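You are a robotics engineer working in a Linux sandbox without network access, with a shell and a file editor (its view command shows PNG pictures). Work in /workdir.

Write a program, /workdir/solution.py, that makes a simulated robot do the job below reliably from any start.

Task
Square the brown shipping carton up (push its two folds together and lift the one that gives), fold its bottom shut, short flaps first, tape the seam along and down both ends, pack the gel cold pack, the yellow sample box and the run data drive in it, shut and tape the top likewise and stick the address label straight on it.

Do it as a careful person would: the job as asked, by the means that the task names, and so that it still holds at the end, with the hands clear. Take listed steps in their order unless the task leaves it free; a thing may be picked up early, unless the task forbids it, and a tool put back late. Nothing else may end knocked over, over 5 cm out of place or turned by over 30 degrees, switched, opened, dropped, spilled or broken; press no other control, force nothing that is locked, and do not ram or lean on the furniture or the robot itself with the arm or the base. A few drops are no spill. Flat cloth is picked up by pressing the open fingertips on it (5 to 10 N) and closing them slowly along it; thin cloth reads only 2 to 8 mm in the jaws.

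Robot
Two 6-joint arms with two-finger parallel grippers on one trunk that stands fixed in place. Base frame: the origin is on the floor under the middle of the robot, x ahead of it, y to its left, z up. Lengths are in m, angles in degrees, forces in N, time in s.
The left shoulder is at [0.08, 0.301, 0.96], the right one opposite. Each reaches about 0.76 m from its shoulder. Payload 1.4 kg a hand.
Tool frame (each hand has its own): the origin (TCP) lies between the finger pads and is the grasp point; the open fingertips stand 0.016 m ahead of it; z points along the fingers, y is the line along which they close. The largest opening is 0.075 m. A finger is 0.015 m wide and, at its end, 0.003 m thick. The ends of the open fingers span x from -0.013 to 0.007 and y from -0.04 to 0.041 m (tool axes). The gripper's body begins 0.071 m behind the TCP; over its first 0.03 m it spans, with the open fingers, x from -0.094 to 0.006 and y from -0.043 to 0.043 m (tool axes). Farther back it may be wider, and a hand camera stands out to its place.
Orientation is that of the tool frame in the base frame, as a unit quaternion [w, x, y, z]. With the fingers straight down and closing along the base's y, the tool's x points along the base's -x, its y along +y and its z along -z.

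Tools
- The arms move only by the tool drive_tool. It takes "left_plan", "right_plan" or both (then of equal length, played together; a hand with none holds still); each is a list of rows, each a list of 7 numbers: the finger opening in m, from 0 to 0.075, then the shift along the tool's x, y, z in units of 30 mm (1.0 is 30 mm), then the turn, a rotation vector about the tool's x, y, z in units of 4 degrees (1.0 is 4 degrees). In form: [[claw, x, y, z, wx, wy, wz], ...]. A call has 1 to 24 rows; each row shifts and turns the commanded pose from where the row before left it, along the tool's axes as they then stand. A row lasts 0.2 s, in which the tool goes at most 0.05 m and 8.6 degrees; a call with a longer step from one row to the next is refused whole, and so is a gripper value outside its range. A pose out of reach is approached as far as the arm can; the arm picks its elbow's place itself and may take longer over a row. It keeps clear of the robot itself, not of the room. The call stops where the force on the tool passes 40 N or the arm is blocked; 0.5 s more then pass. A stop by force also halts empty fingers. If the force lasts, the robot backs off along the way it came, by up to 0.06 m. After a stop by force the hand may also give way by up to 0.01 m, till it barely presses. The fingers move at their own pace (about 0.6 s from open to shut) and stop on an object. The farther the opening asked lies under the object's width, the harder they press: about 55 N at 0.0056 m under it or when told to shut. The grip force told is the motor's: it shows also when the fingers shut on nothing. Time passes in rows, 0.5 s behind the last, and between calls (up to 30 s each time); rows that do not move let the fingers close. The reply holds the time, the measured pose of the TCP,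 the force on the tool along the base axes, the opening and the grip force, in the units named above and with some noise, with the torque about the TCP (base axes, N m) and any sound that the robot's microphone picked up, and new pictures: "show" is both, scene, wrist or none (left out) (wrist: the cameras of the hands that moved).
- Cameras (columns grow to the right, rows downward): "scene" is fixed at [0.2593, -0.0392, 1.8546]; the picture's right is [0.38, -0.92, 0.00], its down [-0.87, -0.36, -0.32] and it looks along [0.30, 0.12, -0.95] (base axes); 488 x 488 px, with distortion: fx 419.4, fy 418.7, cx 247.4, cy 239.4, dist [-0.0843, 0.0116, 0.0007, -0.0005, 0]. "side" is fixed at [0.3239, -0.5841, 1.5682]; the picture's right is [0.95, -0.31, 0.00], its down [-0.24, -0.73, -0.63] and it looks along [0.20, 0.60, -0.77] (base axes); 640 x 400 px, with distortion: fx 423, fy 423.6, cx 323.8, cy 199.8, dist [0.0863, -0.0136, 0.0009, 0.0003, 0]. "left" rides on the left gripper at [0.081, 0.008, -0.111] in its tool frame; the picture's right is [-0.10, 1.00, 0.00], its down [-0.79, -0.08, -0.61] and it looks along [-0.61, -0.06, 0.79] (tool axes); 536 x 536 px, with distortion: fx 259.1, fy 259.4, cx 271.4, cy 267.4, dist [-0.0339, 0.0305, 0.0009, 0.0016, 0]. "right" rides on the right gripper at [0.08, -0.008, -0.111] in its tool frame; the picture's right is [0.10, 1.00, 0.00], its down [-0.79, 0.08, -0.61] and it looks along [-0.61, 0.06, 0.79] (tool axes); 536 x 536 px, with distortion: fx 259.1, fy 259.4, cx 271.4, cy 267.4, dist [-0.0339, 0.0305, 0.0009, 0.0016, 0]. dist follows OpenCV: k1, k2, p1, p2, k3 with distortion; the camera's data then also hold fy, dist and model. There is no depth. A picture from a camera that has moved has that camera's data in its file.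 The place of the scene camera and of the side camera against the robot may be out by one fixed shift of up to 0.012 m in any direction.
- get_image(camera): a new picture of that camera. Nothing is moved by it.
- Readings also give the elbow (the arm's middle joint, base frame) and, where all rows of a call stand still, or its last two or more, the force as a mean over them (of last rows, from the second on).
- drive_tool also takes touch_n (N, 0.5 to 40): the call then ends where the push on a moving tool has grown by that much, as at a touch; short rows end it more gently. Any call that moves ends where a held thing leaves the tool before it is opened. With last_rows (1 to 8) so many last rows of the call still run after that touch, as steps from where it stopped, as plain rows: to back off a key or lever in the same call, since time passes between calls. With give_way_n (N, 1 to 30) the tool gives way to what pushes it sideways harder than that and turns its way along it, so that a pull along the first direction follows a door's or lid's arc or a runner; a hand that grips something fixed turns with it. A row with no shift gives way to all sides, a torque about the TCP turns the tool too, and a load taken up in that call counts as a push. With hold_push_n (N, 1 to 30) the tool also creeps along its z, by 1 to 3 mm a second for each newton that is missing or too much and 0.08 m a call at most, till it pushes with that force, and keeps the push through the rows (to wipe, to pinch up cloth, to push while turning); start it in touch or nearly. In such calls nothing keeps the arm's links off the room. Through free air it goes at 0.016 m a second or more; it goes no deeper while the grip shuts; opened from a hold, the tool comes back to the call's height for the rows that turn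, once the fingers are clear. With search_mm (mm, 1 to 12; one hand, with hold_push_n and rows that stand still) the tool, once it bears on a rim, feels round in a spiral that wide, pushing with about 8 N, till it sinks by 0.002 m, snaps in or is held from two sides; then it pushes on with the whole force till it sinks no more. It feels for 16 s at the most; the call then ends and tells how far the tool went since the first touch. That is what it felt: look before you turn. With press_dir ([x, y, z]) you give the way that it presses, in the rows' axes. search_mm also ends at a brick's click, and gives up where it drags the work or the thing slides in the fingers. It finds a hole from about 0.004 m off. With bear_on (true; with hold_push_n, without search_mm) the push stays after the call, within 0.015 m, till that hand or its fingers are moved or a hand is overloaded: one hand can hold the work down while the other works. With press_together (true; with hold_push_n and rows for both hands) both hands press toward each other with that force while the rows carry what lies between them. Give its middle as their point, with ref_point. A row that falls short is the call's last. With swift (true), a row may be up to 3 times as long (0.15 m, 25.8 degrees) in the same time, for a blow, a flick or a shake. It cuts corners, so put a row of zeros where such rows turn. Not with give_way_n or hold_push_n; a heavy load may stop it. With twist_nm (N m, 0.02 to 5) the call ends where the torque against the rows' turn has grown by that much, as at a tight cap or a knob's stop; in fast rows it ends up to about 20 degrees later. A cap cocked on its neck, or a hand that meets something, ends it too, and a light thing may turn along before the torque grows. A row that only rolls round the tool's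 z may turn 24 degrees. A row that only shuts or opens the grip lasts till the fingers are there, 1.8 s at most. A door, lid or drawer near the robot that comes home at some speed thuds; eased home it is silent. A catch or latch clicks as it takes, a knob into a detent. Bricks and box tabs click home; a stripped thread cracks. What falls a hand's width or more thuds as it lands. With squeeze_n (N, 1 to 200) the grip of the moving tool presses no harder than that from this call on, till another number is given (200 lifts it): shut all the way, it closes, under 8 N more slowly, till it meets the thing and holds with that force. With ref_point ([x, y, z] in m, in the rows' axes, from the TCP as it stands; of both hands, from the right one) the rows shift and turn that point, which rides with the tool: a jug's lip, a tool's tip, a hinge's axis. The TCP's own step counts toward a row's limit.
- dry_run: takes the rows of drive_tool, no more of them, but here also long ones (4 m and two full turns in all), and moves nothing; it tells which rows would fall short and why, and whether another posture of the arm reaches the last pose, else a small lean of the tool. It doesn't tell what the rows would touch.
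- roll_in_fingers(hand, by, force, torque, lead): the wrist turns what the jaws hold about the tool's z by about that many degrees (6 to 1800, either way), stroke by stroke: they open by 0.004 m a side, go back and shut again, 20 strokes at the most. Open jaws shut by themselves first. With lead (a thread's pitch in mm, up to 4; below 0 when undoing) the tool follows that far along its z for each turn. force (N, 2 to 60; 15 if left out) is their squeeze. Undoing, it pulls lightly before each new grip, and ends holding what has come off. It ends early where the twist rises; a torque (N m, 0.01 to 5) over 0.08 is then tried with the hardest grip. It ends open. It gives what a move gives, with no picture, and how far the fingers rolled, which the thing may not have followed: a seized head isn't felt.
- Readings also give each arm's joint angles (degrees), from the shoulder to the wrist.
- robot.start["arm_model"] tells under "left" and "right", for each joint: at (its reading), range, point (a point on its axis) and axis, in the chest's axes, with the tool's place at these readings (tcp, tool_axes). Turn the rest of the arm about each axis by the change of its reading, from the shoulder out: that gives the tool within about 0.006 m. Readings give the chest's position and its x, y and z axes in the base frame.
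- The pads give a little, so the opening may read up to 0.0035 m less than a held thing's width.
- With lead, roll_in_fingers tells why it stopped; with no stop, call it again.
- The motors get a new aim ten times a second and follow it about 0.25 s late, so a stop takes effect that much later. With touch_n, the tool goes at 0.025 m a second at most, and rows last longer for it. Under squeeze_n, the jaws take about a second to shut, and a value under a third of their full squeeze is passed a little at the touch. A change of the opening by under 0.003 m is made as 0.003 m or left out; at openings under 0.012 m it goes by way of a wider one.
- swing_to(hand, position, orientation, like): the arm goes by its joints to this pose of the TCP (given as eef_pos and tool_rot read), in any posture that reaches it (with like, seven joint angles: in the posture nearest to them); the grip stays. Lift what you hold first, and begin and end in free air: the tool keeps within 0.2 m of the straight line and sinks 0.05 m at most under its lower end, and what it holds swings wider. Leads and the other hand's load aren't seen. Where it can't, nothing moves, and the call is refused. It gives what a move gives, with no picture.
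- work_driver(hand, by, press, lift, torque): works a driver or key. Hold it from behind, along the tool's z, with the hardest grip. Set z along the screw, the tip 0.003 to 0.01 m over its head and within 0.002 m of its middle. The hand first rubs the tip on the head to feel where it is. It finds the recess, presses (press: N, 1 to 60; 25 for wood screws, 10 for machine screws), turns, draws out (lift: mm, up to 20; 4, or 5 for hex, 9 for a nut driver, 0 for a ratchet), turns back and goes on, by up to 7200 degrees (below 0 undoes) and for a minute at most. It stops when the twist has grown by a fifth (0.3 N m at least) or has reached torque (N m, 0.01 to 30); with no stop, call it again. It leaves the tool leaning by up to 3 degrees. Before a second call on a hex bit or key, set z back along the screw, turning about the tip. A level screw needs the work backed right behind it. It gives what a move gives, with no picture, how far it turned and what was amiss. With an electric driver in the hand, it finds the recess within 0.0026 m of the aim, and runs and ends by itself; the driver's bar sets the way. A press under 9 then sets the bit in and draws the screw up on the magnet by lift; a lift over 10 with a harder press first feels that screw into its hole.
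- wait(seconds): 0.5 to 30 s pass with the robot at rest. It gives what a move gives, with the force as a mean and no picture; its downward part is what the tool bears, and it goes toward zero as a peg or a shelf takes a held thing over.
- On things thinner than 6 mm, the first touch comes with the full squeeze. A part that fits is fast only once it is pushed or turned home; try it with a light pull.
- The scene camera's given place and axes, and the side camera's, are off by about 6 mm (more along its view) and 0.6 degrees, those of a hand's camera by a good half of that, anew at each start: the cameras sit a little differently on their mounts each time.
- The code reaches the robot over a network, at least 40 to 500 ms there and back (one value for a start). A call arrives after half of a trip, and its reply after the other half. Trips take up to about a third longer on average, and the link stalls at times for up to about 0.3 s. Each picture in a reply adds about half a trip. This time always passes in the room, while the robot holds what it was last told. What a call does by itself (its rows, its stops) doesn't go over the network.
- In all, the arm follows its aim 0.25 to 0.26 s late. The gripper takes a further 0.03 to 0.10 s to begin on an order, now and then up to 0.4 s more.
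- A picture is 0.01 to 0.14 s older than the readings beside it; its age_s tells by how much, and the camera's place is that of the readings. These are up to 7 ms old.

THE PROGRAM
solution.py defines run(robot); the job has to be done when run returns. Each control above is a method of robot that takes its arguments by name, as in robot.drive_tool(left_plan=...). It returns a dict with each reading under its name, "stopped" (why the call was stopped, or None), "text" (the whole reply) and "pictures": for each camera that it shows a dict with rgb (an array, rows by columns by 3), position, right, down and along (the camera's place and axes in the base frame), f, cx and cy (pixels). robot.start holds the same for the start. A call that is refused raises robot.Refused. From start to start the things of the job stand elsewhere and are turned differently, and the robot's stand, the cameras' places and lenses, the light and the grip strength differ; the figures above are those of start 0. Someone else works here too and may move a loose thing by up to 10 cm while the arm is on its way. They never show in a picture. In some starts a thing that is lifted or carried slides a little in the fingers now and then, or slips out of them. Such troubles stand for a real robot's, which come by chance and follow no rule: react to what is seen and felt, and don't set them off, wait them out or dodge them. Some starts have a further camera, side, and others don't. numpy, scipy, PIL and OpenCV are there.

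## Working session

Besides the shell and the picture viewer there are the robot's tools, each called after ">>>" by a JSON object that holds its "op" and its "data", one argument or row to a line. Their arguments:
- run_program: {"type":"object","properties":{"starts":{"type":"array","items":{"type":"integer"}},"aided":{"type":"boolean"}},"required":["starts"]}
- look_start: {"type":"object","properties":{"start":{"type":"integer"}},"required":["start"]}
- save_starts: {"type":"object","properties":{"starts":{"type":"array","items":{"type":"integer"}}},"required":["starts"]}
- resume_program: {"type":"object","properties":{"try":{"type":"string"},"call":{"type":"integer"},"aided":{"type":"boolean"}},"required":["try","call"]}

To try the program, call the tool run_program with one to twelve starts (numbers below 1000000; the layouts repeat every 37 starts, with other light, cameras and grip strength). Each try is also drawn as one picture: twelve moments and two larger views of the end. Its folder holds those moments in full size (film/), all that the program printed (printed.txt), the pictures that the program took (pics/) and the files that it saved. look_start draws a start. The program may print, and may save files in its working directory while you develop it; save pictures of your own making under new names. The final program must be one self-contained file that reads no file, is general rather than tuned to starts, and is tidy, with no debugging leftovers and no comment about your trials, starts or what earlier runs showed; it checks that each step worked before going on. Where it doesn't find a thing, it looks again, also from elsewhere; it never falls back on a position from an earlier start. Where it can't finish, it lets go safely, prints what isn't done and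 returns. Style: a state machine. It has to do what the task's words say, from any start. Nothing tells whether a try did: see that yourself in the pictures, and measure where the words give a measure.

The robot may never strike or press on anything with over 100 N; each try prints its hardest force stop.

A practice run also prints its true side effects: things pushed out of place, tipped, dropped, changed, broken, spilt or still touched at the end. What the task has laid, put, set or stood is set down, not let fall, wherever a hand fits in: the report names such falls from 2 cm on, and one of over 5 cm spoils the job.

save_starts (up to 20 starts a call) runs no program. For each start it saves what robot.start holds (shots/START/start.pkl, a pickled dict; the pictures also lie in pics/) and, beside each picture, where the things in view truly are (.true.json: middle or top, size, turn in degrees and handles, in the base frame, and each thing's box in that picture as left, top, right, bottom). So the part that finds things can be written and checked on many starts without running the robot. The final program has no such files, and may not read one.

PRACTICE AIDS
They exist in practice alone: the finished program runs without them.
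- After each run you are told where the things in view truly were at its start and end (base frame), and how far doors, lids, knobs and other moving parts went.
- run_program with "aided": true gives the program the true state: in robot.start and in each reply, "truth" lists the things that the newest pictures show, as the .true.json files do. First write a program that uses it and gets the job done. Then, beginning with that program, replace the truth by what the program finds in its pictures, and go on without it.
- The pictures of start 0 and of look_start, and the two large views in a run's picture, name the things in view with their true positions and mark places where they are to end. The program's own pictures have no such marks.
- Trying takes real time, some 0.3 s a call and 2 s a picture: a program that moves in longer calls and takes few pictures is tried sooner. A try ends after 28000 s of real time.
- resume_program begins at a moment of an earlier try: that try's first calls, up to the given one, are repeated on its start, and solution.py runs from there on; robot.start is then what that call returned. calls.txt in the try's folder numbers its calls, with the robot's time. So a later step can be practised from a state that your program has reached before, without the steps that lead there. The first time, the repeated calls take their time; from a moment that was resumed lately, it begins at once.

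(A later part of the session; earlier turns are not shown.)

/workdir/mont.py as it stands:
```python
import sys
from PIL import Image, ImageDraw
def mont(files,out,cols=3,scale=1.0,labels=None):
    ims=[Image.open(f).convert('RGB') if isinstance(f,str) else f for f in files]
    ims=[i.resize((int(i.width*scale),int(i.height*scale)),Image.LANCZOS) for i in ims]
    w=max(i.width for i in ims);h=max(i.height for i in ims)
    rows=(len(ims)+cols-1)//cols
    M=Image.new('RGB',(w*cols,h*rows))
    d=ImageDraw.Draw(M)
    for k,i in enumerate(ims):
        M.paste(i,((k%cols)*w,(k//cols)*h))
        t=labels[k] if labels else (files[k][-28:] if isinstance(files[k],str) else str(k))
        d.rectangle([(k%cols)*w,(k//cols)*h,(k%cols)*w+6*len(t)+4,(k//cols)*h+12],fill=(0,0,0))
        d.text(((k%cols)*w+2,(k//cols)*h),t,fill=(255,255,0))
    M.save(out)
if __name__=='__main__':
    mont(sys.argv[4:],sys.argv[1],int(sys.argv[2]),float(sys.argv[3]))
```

View /workdir/v/a.png

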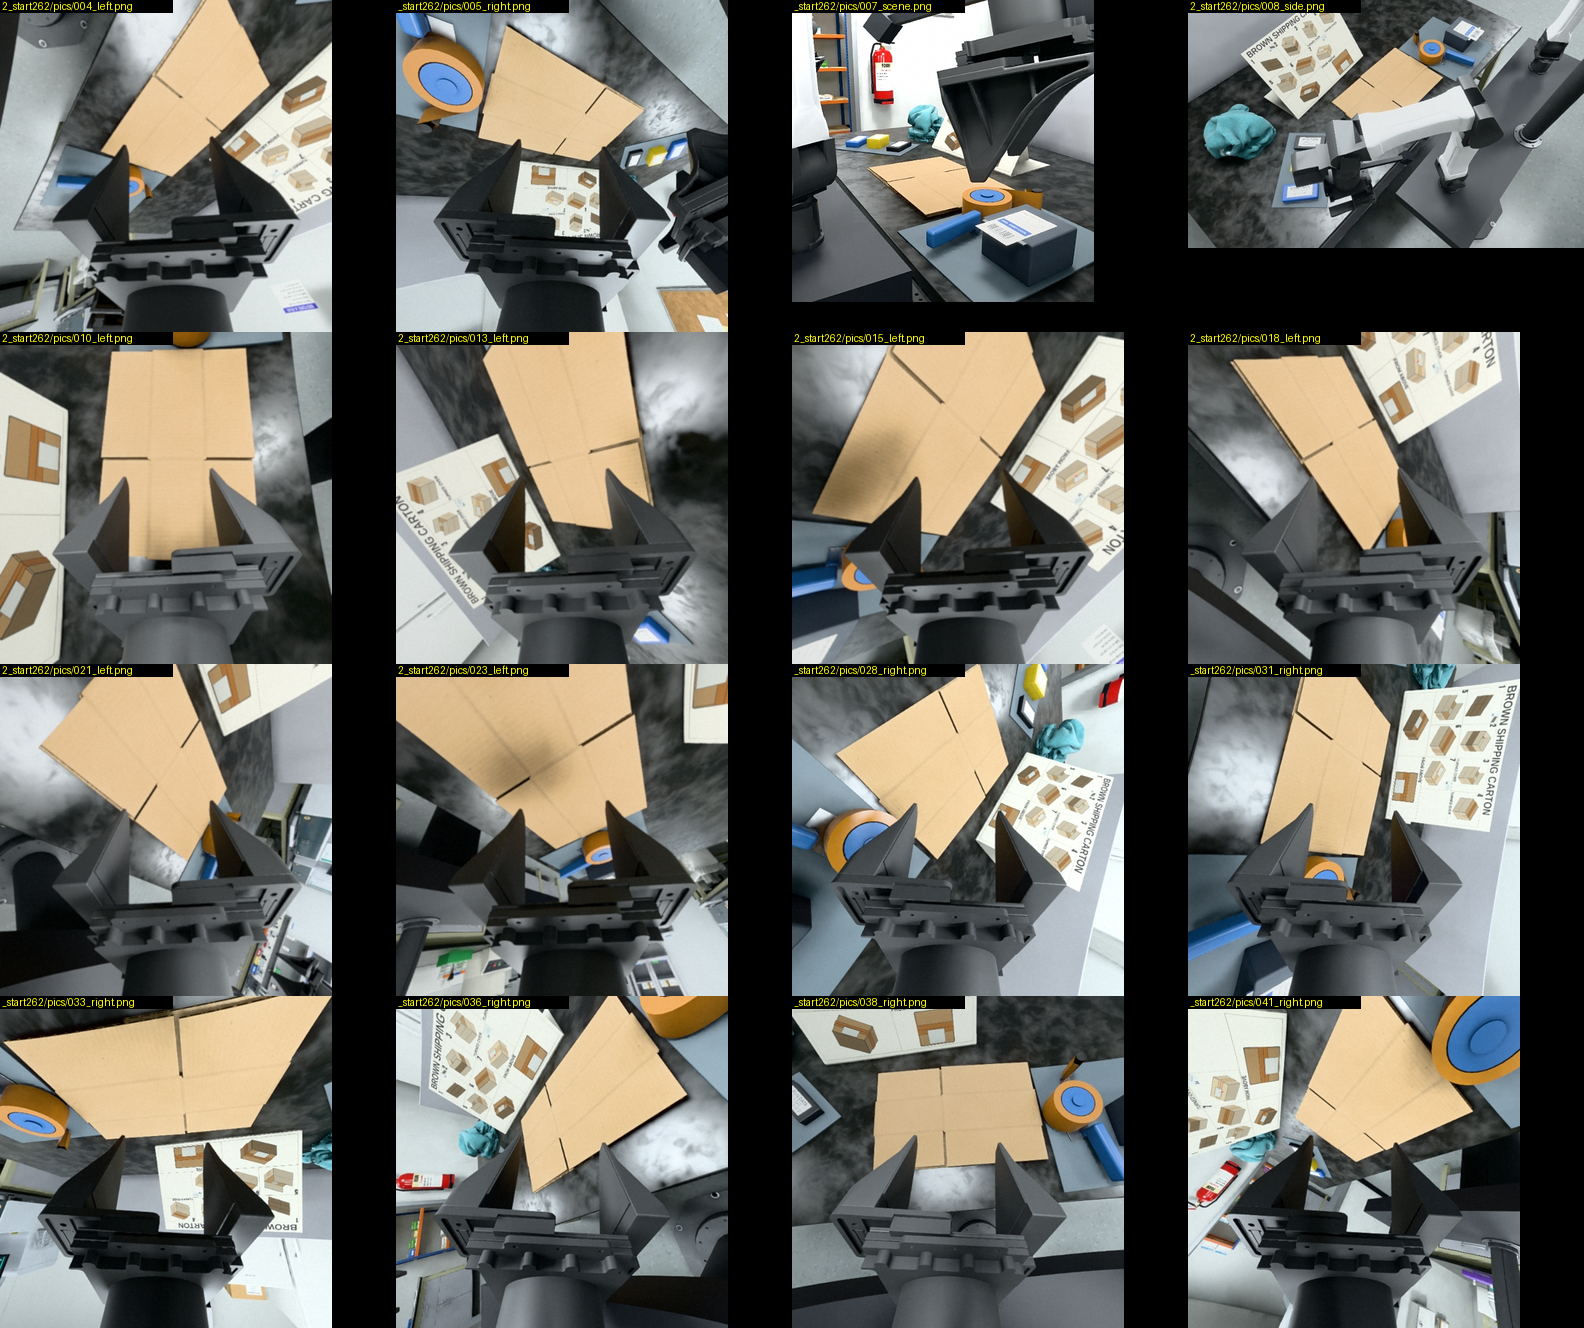

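View /workdir/runs/102_start266/film.png

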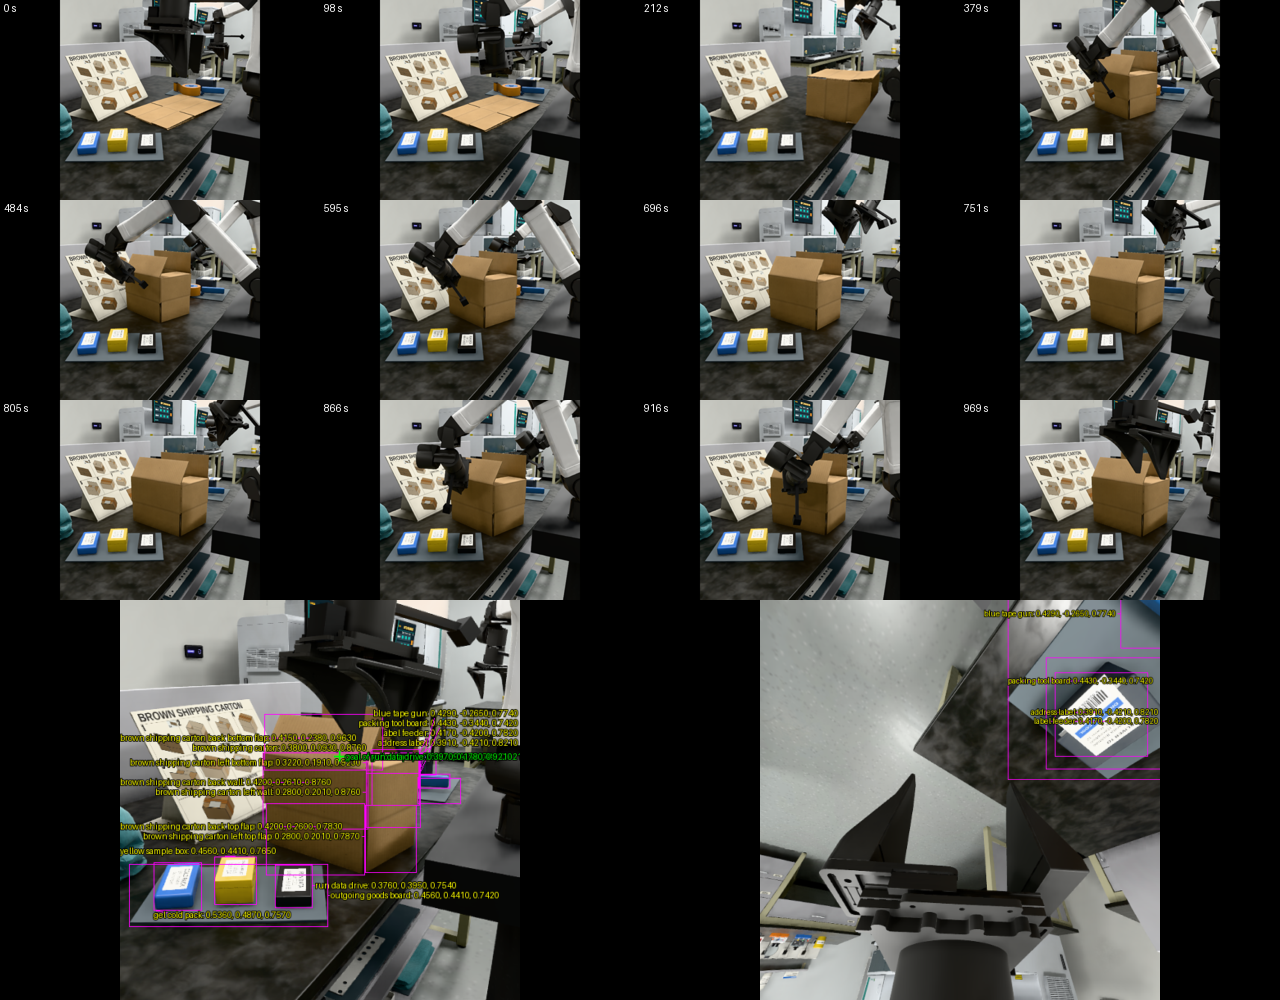

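```bash
cd /workdir && cat src/shaper.py; ls runs/102_start266/pics/*.png | sed 's/.*\///; s/.png//' | tr '\n' ' '
```

```text
def stations(headings):
    return grid(np.arange(0.33, 0.57, 0.01), np.arange(-0.14, 0.27, 0.01), headings)


def needs(value, what):
    log('rating', what, value) #D
    if value < -0.3:
        raise GiveUp("the arms can't reach to " + what)


class Mover:
    """Moves the carton between two fingertips."""

    def __init__(self, bench):
        self.bench, self.arms = bench, bench.arms

    def plan(self, grips, goal, lift=0.0, land=0.0, carton=None):
        """Rating of a move to a spot by way of a lift, and each hand's pose with its push at a share of the way."""
        carton = carton or self.bench.carton

        def touch(side, share, height):
            (point, normal), way = grips[side], share * (goal - carton.spot)
            F = moved(carton._replace(spot=carton.spot + way).frame, height * UP)
            blocks = [(F @ pose(point - END * normal), (0.3, 2 * END, 0.3))] if land else carton.blocks(F)
            return Touch(apply(F, point), F[:3, :3] @ normal, blocks, rz(way[2]))

        R, value = attitudes(self.arms, both(lambda side: [touch(side, 0, 0).off(0.025), touch(side, 0, 0), touch(side, 0.5, lift),
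                                                           touch(side, 1, land), touch(side, 1, land).off(0.025)]), cornered)
        return value, lambda side, share, height, push=0.0, gap=0.0: touch(side, share, height).off(gap).pressed(R[side], push, 0.6 * (height > 0))

    def convey(self, grips, goal, push, lift=0.0, land=0.0):
        """With a height to land at, the carton is given time to swing round the fingertips. It is let slip the last
        millimetres: pressed on the table, it would slide between them under the full squeeze and go askew."""
        arms, (value, hand) = self.arms, self.plan(grips, goal, lift, land)
        needs(value, "move the carton")
        arms.claw = both(lambda side: 0.0)
        self.bench.approach(both(lambda side: hand(side, 0, 0, gap=0.03)[0]))
        arms.settle(both(lambda side: hand(side, 0, 0, gap=0.014)[0]))
        arms.move(both(lambda side: [hand(side, 0, 0), hand(side, 0, 0, push)]), 0.008)
        self.bench.peek('squeezed') #D
        arms.move(both(lambda side: [hand(side, share, lift, push) for share in np.linspace(0, 1, 6)]), 0.009, 3)
        self.bench.peek('conveyed') #D
        if land:
            arms.hold(2.5)
        low = land + (0.012 if land else 0.3 * lift)
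        arms.move(both(lambda side: hand(side, 1, low, push)), 0.008)
        self.bench.peek('landed') #D
        arms.move(both(lambda side: hand(side, 1, low, gap=0.004)), 0.004)
        arms.move(both(lambda side: hand(side, 1, low, gap=0.03)), 0.008)

    def station(self, rating, headings, limits=None, skip=()):
        """The spot, free and not far off, at which the standing carton is rated best."""
        spots = stations(headings)
        free = self.bench.floor_room(spots, around(plate(0.185, 0.255, 0), 6), 0.035, skip) / 0.015
        spots, free = spots[free > min(0, free.max() - 0.5)], free[free > min(0, free.max() - 0.5)]
        costs = np.linalg.norm((spots - self.bench.carton.spot) / (1.5, 1.5, 400), axis=1)
        goal, value = best_spot(spots, free if limits is None else np.minimum(free, limits(spots)), costs, rating)
        log('station', goal, value) #D
        return goal, value

    def bring(self, rating, headings, limits=None, skip=()):
        """Move the standing carton to a station unless it is nearly as well placed already."""
        goal, best = self.station(rating, headings, limits, skip)
        for lead in (0.004, 0.008, 0.013, 0.013):
            carton = self.bench.carton
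            if rating(carton.spot) > min(best, 0.8) - 0.3 and apply(inv(self.bench.brink), carton.polygons())[..., 0].min() > -0.05:
                return
            if carton.is_loose():
                self.tip(goal)
            else:
                self.hop(goal, lead)
            self.bench.see_carton()

    def hop(self, goal, lead):
        """Take the standing carton by its short or its long walls as far toward a spot as the arms can follow.
        If it slides on the table, it trails the hands, which lead it by so much."""
        carton, lift = self.bench.carton, 0.015 if self.bench.carton.LEGS else 0.0
        hops = [(both(lambda side: on_wall(walls[side], 0.015)), carton.spot + share * (goal - carton.spot), share)
                for walls in (SHORT, LONG) for share in (1, 0.8, 0.6, 0.4, 0.2)]
        grips, goal, _ = max(hops, key=lambda hop: 3 * min(self.plan(*hop[:2], lift)[0], 0.5) + hop[2])
        lag = 0 if lift else lead / (np.linalg.norm((goal - carton.spot) * (1, 1, 0.0015)) + 0.001)
        self.convey(grips, goal + lag * (goal - carton.spot), 6.5, lift)
        self.bench.note_carton(carton._replace(spot=goal))

    def plan_tip(self, goal):
        """Rating and the left hand's poses for tipping the open tube on its far end by a long flap, to stand at a spot."""
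        carton = self.bench.carton
        lying = isinstance(carton, Tube)
        here, there = (spot(on_table(x) @ pose((ahead, 0, 0))) for x, ahead in ((carton.spot, 0.1355 if lying else -0.088), (goal, -0.088)))
        grips = np.array([pose((0, y, 0), aim(yaw, 90, 90)) for y in (0, -0.03, 0.03) for yaw in (-30, -20, -38, -10)])

        def hand(share, tilt, lift=0.0, bend=0.0, dip=0.0, gap=0.0):
            edge = on_table(here + share * (there - here)) @ pose(lift * UP, ry(tilt))
            return edge @ pose((-0.186, 0.0008 * bend, 0.174), ry(-bend)) @ pose((-0.07 - gap, 0, 0), ry(dip)) @ grips

        tilt, dip, raised = (0, 12, 18) if lying else (90, -15, 70)
        stacks = [hand(0, tilt, dip=dip, gap=0.05), hand(0, tilt, dip=dip), hand(0, raised, 0.005), hand(0.5, raised / 2 + 25, 0.012),
                  hand(1, 50, 0.012), hand(1, 62), hand(1, 76, bend=6), hand(1, 90, bend=15), hand(1, 90, dip=-22, gap=0.04)]
        ratings = rate(self.bench.room, "left", stacks, 0.04, touch=(), skip=("carton",)) - np.arange(len(grips)) / 100
        return ratings.max(), [stack[ratings.argmax()] for stack in stacks]

    def tip(self, goal):
        """Till a flap is folded in, the walls would fold up under a squeeze; so the tube is moved by one flap."""
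        arms, (value, path) = self.arms, self.plan_tip(goal)
        needs(value, "stand the carton up")
        self.bench.stand_aside("right")
        arms.claw["left"] = 0.045
        self.bench.approach({"left": path[0]})
        arms.settle({"left": path[0]})
        arms.move({"left": path[1]}, 0.012)
        arms.grip("left", 0.0, squeeze_n=30)
        self.bench.peek('pinched %.4f' % arms.width('left')) #D
        if arms.width("left") > 0.0005:
            arms.move({"left": path[2:-1]}, 0.014, 4)
            self.bench.note_carton(Inverted(goal, (0,) * 4))
        self.bench.peek('tipped %.4f' % arms.width('left')) #D
        arms.grip("left", 0.07, squeeze_n=200)
        arms.move({"left": arms.at("left") @ pose((0, 0, -0.05))})


class Squarer:
    """Opens the flat carton into a square tube."""

    SQUEEZE = ((9, 0), (15, 0.003), (21, 0.013), (22, 0.018), (20, 0.027), (17, 0.04), (13, 0.06), (9, 0.09), (5, 0.12))
    LEAN = {"left": 18, "right": -2}
    DRAG = {"left": vec(-0.03, 0.05, 0.009), "right": vec(-0.03, -0.17, 0.011)}

    def __init__(self, bench):
        self.bench, self.arms = bench, bench.arms

    @staticmethod
    def finger(side, y, z, lean):
        return tip_at((0, y, z), rx(-SIGN[side] * lean) @ ry(172 - 100 * z))

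    @staticmethod
    def shift(angle):
        return np.interp(angle, (48, 110), (0, 0.16))

    def arc(self, side, angle):
        """The right hand turns its wall up while the left one, just off the table, pushes the carton along under it."""
        if side == "left":
            return self.finger(side, 0.123 - self.shift(angle), 0.013, max(10, angle - 62))
        return self.finger(side, -0.121 - 0.16 * cos(angle) - self.shift(angle), 0.16 * sin(angle), 0.4 * angle - 5)

    def opened(self, x):
        return Tube(spot(on_table(x) @ pose((0, -self.shift(122), 0))), (58,))

    def ratings(self, spots):
        """How well the hands get at both folds of the flat carton at each spot."""
        keys = {"left": [self.finger("left", 0.137, 0, self.LEAN["left"]), self.arc("left", 85), self.arc("left", 122)],
                "right": [self.finger("right", -0.307, 0, self.LEAN["right"]), self.arc("right", 80), self.arc("right", 122)]}
        values = [rate(self.bench.room, side, [frames(spots) @ T for T in keys[side]], 0.0, touch=(), skip=("table", "carton"))
                  for side in SIDES]
        free = self.bench.floor_room(spots, around(rectangle(-0.137, 0.137, -0.29, 0.12, 0), 8), 0.05)
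        return np.min([*values, free / 0.015], 0)

    def make_room(self):
        spots, here = stations(range(-24, 33, 4)), self.bench.carton.spot
        goal, best = best_spot(spots, self.ratings(spots), np.linalg.norm((spots - here) / (0.8, 0.8, 200), axis=1),
                               lambda x: self.plan_bend(self.opened(x))[0])
        log('flat to', here, goal, best) #D
        for share in (0.7, 0.45, 0.2):
            here = self.bench.carton.spot
            value = min(self.ratings(here[None])[0], self.plan_bend(self.opened(here))[0])
            if value > share * min(best, 0.8) or (np.abs(here - goal) < (0.008, 0.008, 3)).all():
                return
            self.drag(Tube(goal, (2,)))

    def drag(self, goal):
        """Slide the flat carton under two fingertips."""
        arms, carton = self.arms, self.bench.carton
        above = (0.03 + 0.172 * sin(carton.angles[0])) * UP
        touches = both(lambda side: [flat.touch(self.DRAG[side], UP) for flat in (goal._replace(spot=carton.spot), goal)])
        R, value = attitudes(arms, touches, end_on)
        needs(value, "move the flat carton")

        def stroke(side):
            start, end = (touch.pose(R[side]) for touch in touches[side])
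            way = (end - start)[:3, 3] / (np.linalg.norm(end - start) + 0.003)
            end = moved(end, 0.003 * way)
            return [start, (start, -8 * UP), (start, 4 * way - 8 * UP), (end, 4 * way - 8 * UP), end, moved(end, above)]

        arms.claw = both(lambda side: 0.0)
        self.bench.approach(both(lambda side: moved(stroke(side)[0], above)))
        arms.move(both(stroke), 0.009)
        self.bench.note_carton(goal)
        self.bench.see_carton()

    def hand(self, side, T, inward=0.0, down=0.0):
        F = self.bench.carton.frame
        return F @ T, F[:3, :3] @ vec(0, -SIGN[side] * inward, -down)

    def open(self, vigour):
        """Push the two folds together and lift the right one; if it gives, turn its wall on past upright."""
        arms, flat = self.arms, self.bench.carton
        gape = max(0.0, 0.172 * sin(flat.angles[0]) - 0.013)

        def at_folds(z, force=0.0, gap=0.0, rise=0.0):
            y = -0.123 - math.sqrt(0.17 ** 2 - (z + 0.006) ** 2)
            down = (0, 0) if rise else (3 + 3 * (not gap), -0.5 if z else 2.5)
            return {"left": self.hand("left", self.finger("left", 0.123 + gap, rise, self.LEAN["left"]), 0.9 * force, down[0]),
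                    "right": self.hand("right", self.finger("right", y - gap, z + rise, self.LEAN["right"] + 175 * z), force, down[1])}

        arms.claw = both(lambda side: 0.0)
        self.bench.approach({side: T for side, (T, _) in at_folds(gape, 0, 0.008, 0.08).items()})
        arms.settle({side: T for side, (T, _) in at_folds(gape, 0, 0.008, 0.03).items()})
        arms.move(at_folds(gape, 0, 0.012), 0.006)
        for force, z in self.SQUEEZE:
            z += gape * (1 - z / 0.12)
            arms.move(at_folds(z, vigour * min(force, 1 / (z + 0.015))), 0.01, 2)
            self.bench.peek((force, z), False) #D
        if np.linalg.norm(arms.point("left") - arms.point("right")) < 0.4:
            self.turn_up()
        else:
            arms.move(both(lambda side: [at_folds(*stage)[side] for stage in ((0.05,), (0.005,), (0, 0, 0.012, 0.01), (0, 0, 0.012, 0.08))]), 0.01)
        return self.bench.see_carton(self.opened(flat.spot), flat, flat._replace(angles=(30,)))

    def turn_up(self):
        arms, flat = self.arms, self.bench.carton
        arms.move({"left": self.hand("left", self.arc("left", 0), 2)}, 0.004)
        for angle in (55, 70, 85, 100, 110, 122):
            arms.move(both(lambda side: self.hand(side, self.arc(side, angle), 2.5)), 0.01, 4)
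            self.bench.peek(angle, angle in (70, 122)) #D
            if np.linalg.norm(arms.spring("left")) > 18:
                break
        shift = self.shift(angle)
        back = [self.finger("right", -0.13 - 0.15 * cos(a) - shift, 0.15 * sin(a), 0.4 * angle - 5) for a in np.linspace(angle - 15, 50, 4)]
        arms.move({"right": [flat.frame @ T for T in (*back, self.finger("right", -0.27 - shift, 0.19, 30))]}, 0.012)
        arms.move({"left": [flat.frame @ moved(self.arc("left", angle), (0, 0.035, 0.015)), flat.frame @ self.finger("left", 0.19 - shift, 0.12, 30)]})
        self.bench.note_carton(self.opened(flat.spot))

    def plan_bend(self, tube):
        """The left hand pins the front wall by its flap; the right one pushes the right wall over."""
        def touch(side, angle):
            bent, normal = tube._replace(angles=(angle,)), vec(0, -sin(angle), -cos(angle))
            if side == "left":
                return bent.touch(vec(-0.121, np.interp(tube.spot[2], (5, 18), (0.01, -0.04)), 0.004), UP)
            point = vec(-0.012, -0.121 - 0.14 * cos(angle), 0.002 + 0.14 * sin(angle)) + 0.002 * normal
            return bent.touch(point, normal, rot(tube.frame[:3, 0], -0.4 * (angle - 90)))

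        start = tube.angles[0]
        R, value = attitudes(self.arms, both(lambda side: [touch(side, start).off(0.025), touch(side, start), touch(side, 135)]))
        return value, lambda side, angle, push=0.0, gap=0.0: touch(side, angle).off(gap).pressed(R[side], push)

    def bend(self):
        """Bend the walls' creases well past square, so that they spring back to it."""
        arms, start = self.arms, self.bench.carton.angles[0]
        value, hand = self.plan_bend(self.bench.carton)
        needs(value, "square the carton")
        arms.claw = both(lambda side: 0.0)
        self.bench.approach(both(lambda side: hand(side, start, gap=0.03)[0]))
        arms.settle({"left": hand("left", start, gap=0.015)[0]})
        pin, force = hand("left", start, 16)
        arms.move({"left": [pin, (pin, force), (pin, force - 2 * self.bench.carton.frame[:3, 1])]}, 0.01)
        self.bench.peek('pinned'); log(arms.force('left')) #D
        arms.move({"right": [hand("right", angle, 3) for angle in np.linspace(start, 145, 7)]}, 0.012)
        arms.hold(np.interp(start, (70, 85), (4, 1.5)))
        self.bench.peek('bent') #D
        arms.move({"right": [hand("right", angle, gap=0.015) for angle in (135, 120, 105, 90, 75)]}, 0.015)
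        arms.move({"left": [hand("left", start), hand("left", start, gap=0.03)]}, 0.012)
        self.bench.note_carton(self.bench.carton._replace(angles=(85,)))
        return self.bench.see_carton()


class Folder:
    """Folds two opposite flaps at once, so that the pushes on the carton cancel. Angles come as (left, right)."""

    def __init__(self, bench):
        self.bench, self.arms = bench, bench.arms

    @staticmethod
    def folded(box, walls, angles):
        bent = dict(zip(walls.values(), np.broadcast_to(angles, len(walls))))
        return box._replace(angles=[bent.get(k, angle) for k, angle in enumerate(box.angles)])

    def touch(self, box, walls, side, angle, locking=False):
        radius = np.interp(angle, (0, 25, 60, 90), (0.066, 0.066, 0.06, 0.05) if walls is SHORT else (0.066, 0.068, 0.069, 0.062))
        turn = rot((box.frame @ hinge(walls[side]))[:3, 1], -0.4 * min(angle, 135) - 0.6 * locking * min(angle, 25))
        return self.folded(box, walls, angle).touch(*on_flap(walls[side], angle, radius), turn)

    def plan(self, box, walls, locking=False):
        angles, manner = ((0, 62, 100, 150), to_the_last) if walls is SHORT else ((0, 45, 90), anyhow)
        if locking:
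            angles, manner = (0, 25, 66), cornered_at_first
        touches = both(lambda side: [self.touch(box, walls, side, angle, locking) for angle in angles])
        R, value = attitudes(self.arms, both(lambda side: [touches[side][0].off(0.025), *touches[side]]), manner)

        def hands(angles, gap=0.0):
            return {side: self.touch(box, walls, side, angle, locking).off(gap).pose(R[side]) for side, angle in zip(SIDES, angles)}

        return max(value, 3 * value if walls is SHORT else value), hands

    def lock(self, hands):
        """Bend the first two flaps in briskly: till they lie between the others, the tube buckles if the fingers slide."""
        box, angles = self.bench.carton, (8, 20, 32, 44)
        self.arms.move({side: [hands((0, 0))[side]] + [(hands((a, a))[side], -4 * self.touch(box, SHORT, side, a).normal) for a in angles]
                        for side in SIDES}, 0.03, 8)
        self.bench.peek('lock') #D
        return np.full(2, angles[-1] - 5.0)

    def bend(self, walls, hands, ends):
        """Bend flaps to their angles or till they resist, and let them spring back. Gives the angles reached."""
        arms, box = self.arms, self.bench.carton
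        starts = rests = box.flaps(walls)
        arms.settle(hands(starts, 0.012))
        if box.is_loose():
            starts = self.lock(hands)
        spans, reached, slid, slack = np.maximum(ends - starts, 1), starts, dict.fromkeys(walls, 0.0), 2
        for _ in range(6 + int(spans.max() / 7)):
            angles = starts + spans * min(1, np.min((reached + (11 if 10 < reached.min() < 50 else 14) - starts) / spans))
            flaps = {side: box.frame[:3, :3] @ hinge(walls[side])[:3, :3] @ ry(10 - angle) for side, angle in zip(walls, angles)}
            arms.push({side: moved(T, slid[side] * flaps[side][:, 2]) for side, T in hands(angles).items()},
                      {side: -R[:, 0] for side, R in flaps.items()}, 1, 16)
            misses = {side: v @ flaps[side] for side, v in arms.left_over(hands(angles)).items()}
            slid = {side: np.clip(slid[side] + 0.6 * v[2], -0.015, 0.025) for side, v in misses.items()}
            reached = angles + np.degrees([v[0] / 0.055 for v in misses.values()])
            self.bench.peek(reached.round(), False) #D
            slack += (angles > ends - 1).all()
            if (reached > ends - slack).all():
                break
        arms.hold(1.5)
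        self.bench.peek('folded') #D
        rests = np.maximum(rests, 0.72 * reached - 18)
        way = [hands(a, 0.005) for a in np.linspace(reached, rests, 4)] + [hands(rests, 0.035)]
        arms.move({side: [stage[side] for stage in way] for side in walls})
        self.bench.note_carton(self.folded(box, walls, rests))
        log('reached', reached) #D
        return reached

    def fold(self, walls, ends):
        box = self.bench.carton
        value, hands = self.plan(box, walls, box.is_loose())
        needs(value, "fold the flaps")
        self.arms.claw = both(lambda side: 0.0)
        self.bench.approach(hands(box.flaps(walls), 0.03))
        reached = self.bend(walls, hands, ends)
        self.see_outcome(walls, box)
        return reached

    def see_outcome(self, walls, before):
        """A flap may still stand, if its finger slid off; card is then seen in its old place."""
        bench, meant = self.bench, self.bench.carton
        meant = meant._replace(spot=bench.see_carton(meant, before).spot)
        box, share = find_carton(bench.views, meant)
        for side, k in walls.items():
            standing = self.folded(box, {side: k}, 0)
            if card_beyond(bench.views, box, standing) > 0.66:
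                box, share = max((box, share), find_carton(bench.views, standing), key=lambda found: found[1])
                log('!! standing', side, box.angles) #D
        bench.note_carton(box)
000_left 000_right 000_scene 000_side 002_left 003_right 006_scene 007_side 009_left 012_left 014_left 017_left 019_left 022_left 026_right 029_right 031_right 035_right 038_right 040_right 044_scene 045_side 048_left 049_right 051_left 054_right 056_scene 057_side 058_left 059_right 064_left 065_right 066_scene 067_side 069_scene 070_side 071_left 072_right 101_left 102_right 104_scene 105_side 109_scene 110_side 111_left 112_right 125_left 126_right 127_scene 128_side 133_scene 134_side 135_left 144_left 145_right 146_scene 147_side 152_scene 153_side 154_left 164_left 165_right 166_scene 167_side 169_scene 170_side 171_left 172_right 182_left 183_right 184_scene 185_side 187_scene 188_side 189_left 190_right 208_left 209_right 210_scene 211_side 213_scene 214_side 215_left 216_right 227_left 228_right 229_scene 230_side 233_scene 234_side 235_left 236_right 254_left 255_right 256_scene 257_side 260_scene 261_side 262_left 263_right 272_left 273_right 274_scene 275_side 277_scene 278_side 279_left 280_right 296_left 297_right 298_scene 299_side 301_scene 302_side 303_left 304_right 313_left 314_right 315_scene 316_side 318_scene 319_side 320_left 321_right 339_left 340_right 341_scene 342_side 345_scene 346_side 347_left 348_right 358_left 359_right 360_scene 361_side 363_scene 364_side 365_left 366_right 381_left 382_right 383_scene 384_side 387_scene 388_side 389_left 390_right 399_left 400_right 401_scene 402_side 404_scene 405_side 406_left 407_right 421_left 422_right 423_scene 424_side 428_scene 429_side 430_left 431_right 439_left 440_right 441_scene 442_side 444_scene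 445_side 446_left 447_right 461_left 462_right 463_scene 464_side 467_scene 468_side 469_left 470_right 480_left 481_right 482_scene 483_side 485_scene 486_side 487_left 488_right 502_left 503_right 504_scene 505_side 508_scene 509_side 510_left 511_right 520_left 521_right 522_scene 523_side 525_scene 526_side 527_left 528_right 541_left 542_right 543_scene 544_side 547_scene 548_side 549_left 550_right 560_left 561_right 562_scene 563_side 565_scene 566_side 567_left 568_right 581_left 582_right 583_scene 584_side 586_scene 587_side 588_left 589_right 599_left 600_right 601_scene 602_side 604_scene 605_side 606_left 607_right 621_left 622_right 623_scene 624_side 626_scene 627_side 628_left 629_right 639_left 640_right 641_scene 642_side 644_scene 645_side 646_left 647_right 661_left 662_right 663_scene 664_side 666_scene 667_side 668_left 669_right 678_left 679_right 680_scene 681_side 683_scene 684_side 685_left 686_right 698_left 699_right 700_scene 701_side 
```

```bash
cd /workdir && d=runs/102_start266/pics; python3 mont.py v/a.png 4 0.72 $d/208_left.png $d/209_right.png $d/227_left.png $d/228_right.png $d/230_side.png $d/234_side.png $d/235_left.png $d/236_right.png $d/254_left.png $d/255_right.png $d/256_scene.png $d/257_side.png; ls runs/102_start266/film
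```

```text
00_0s.png
01_98s.png
02_212s.png
03_379s.png
04_484s.png
05_595s.png
06_696s.png
07_751s.png
08_805s.png
09_866s.png
10_916s.png
11_969s.png
```

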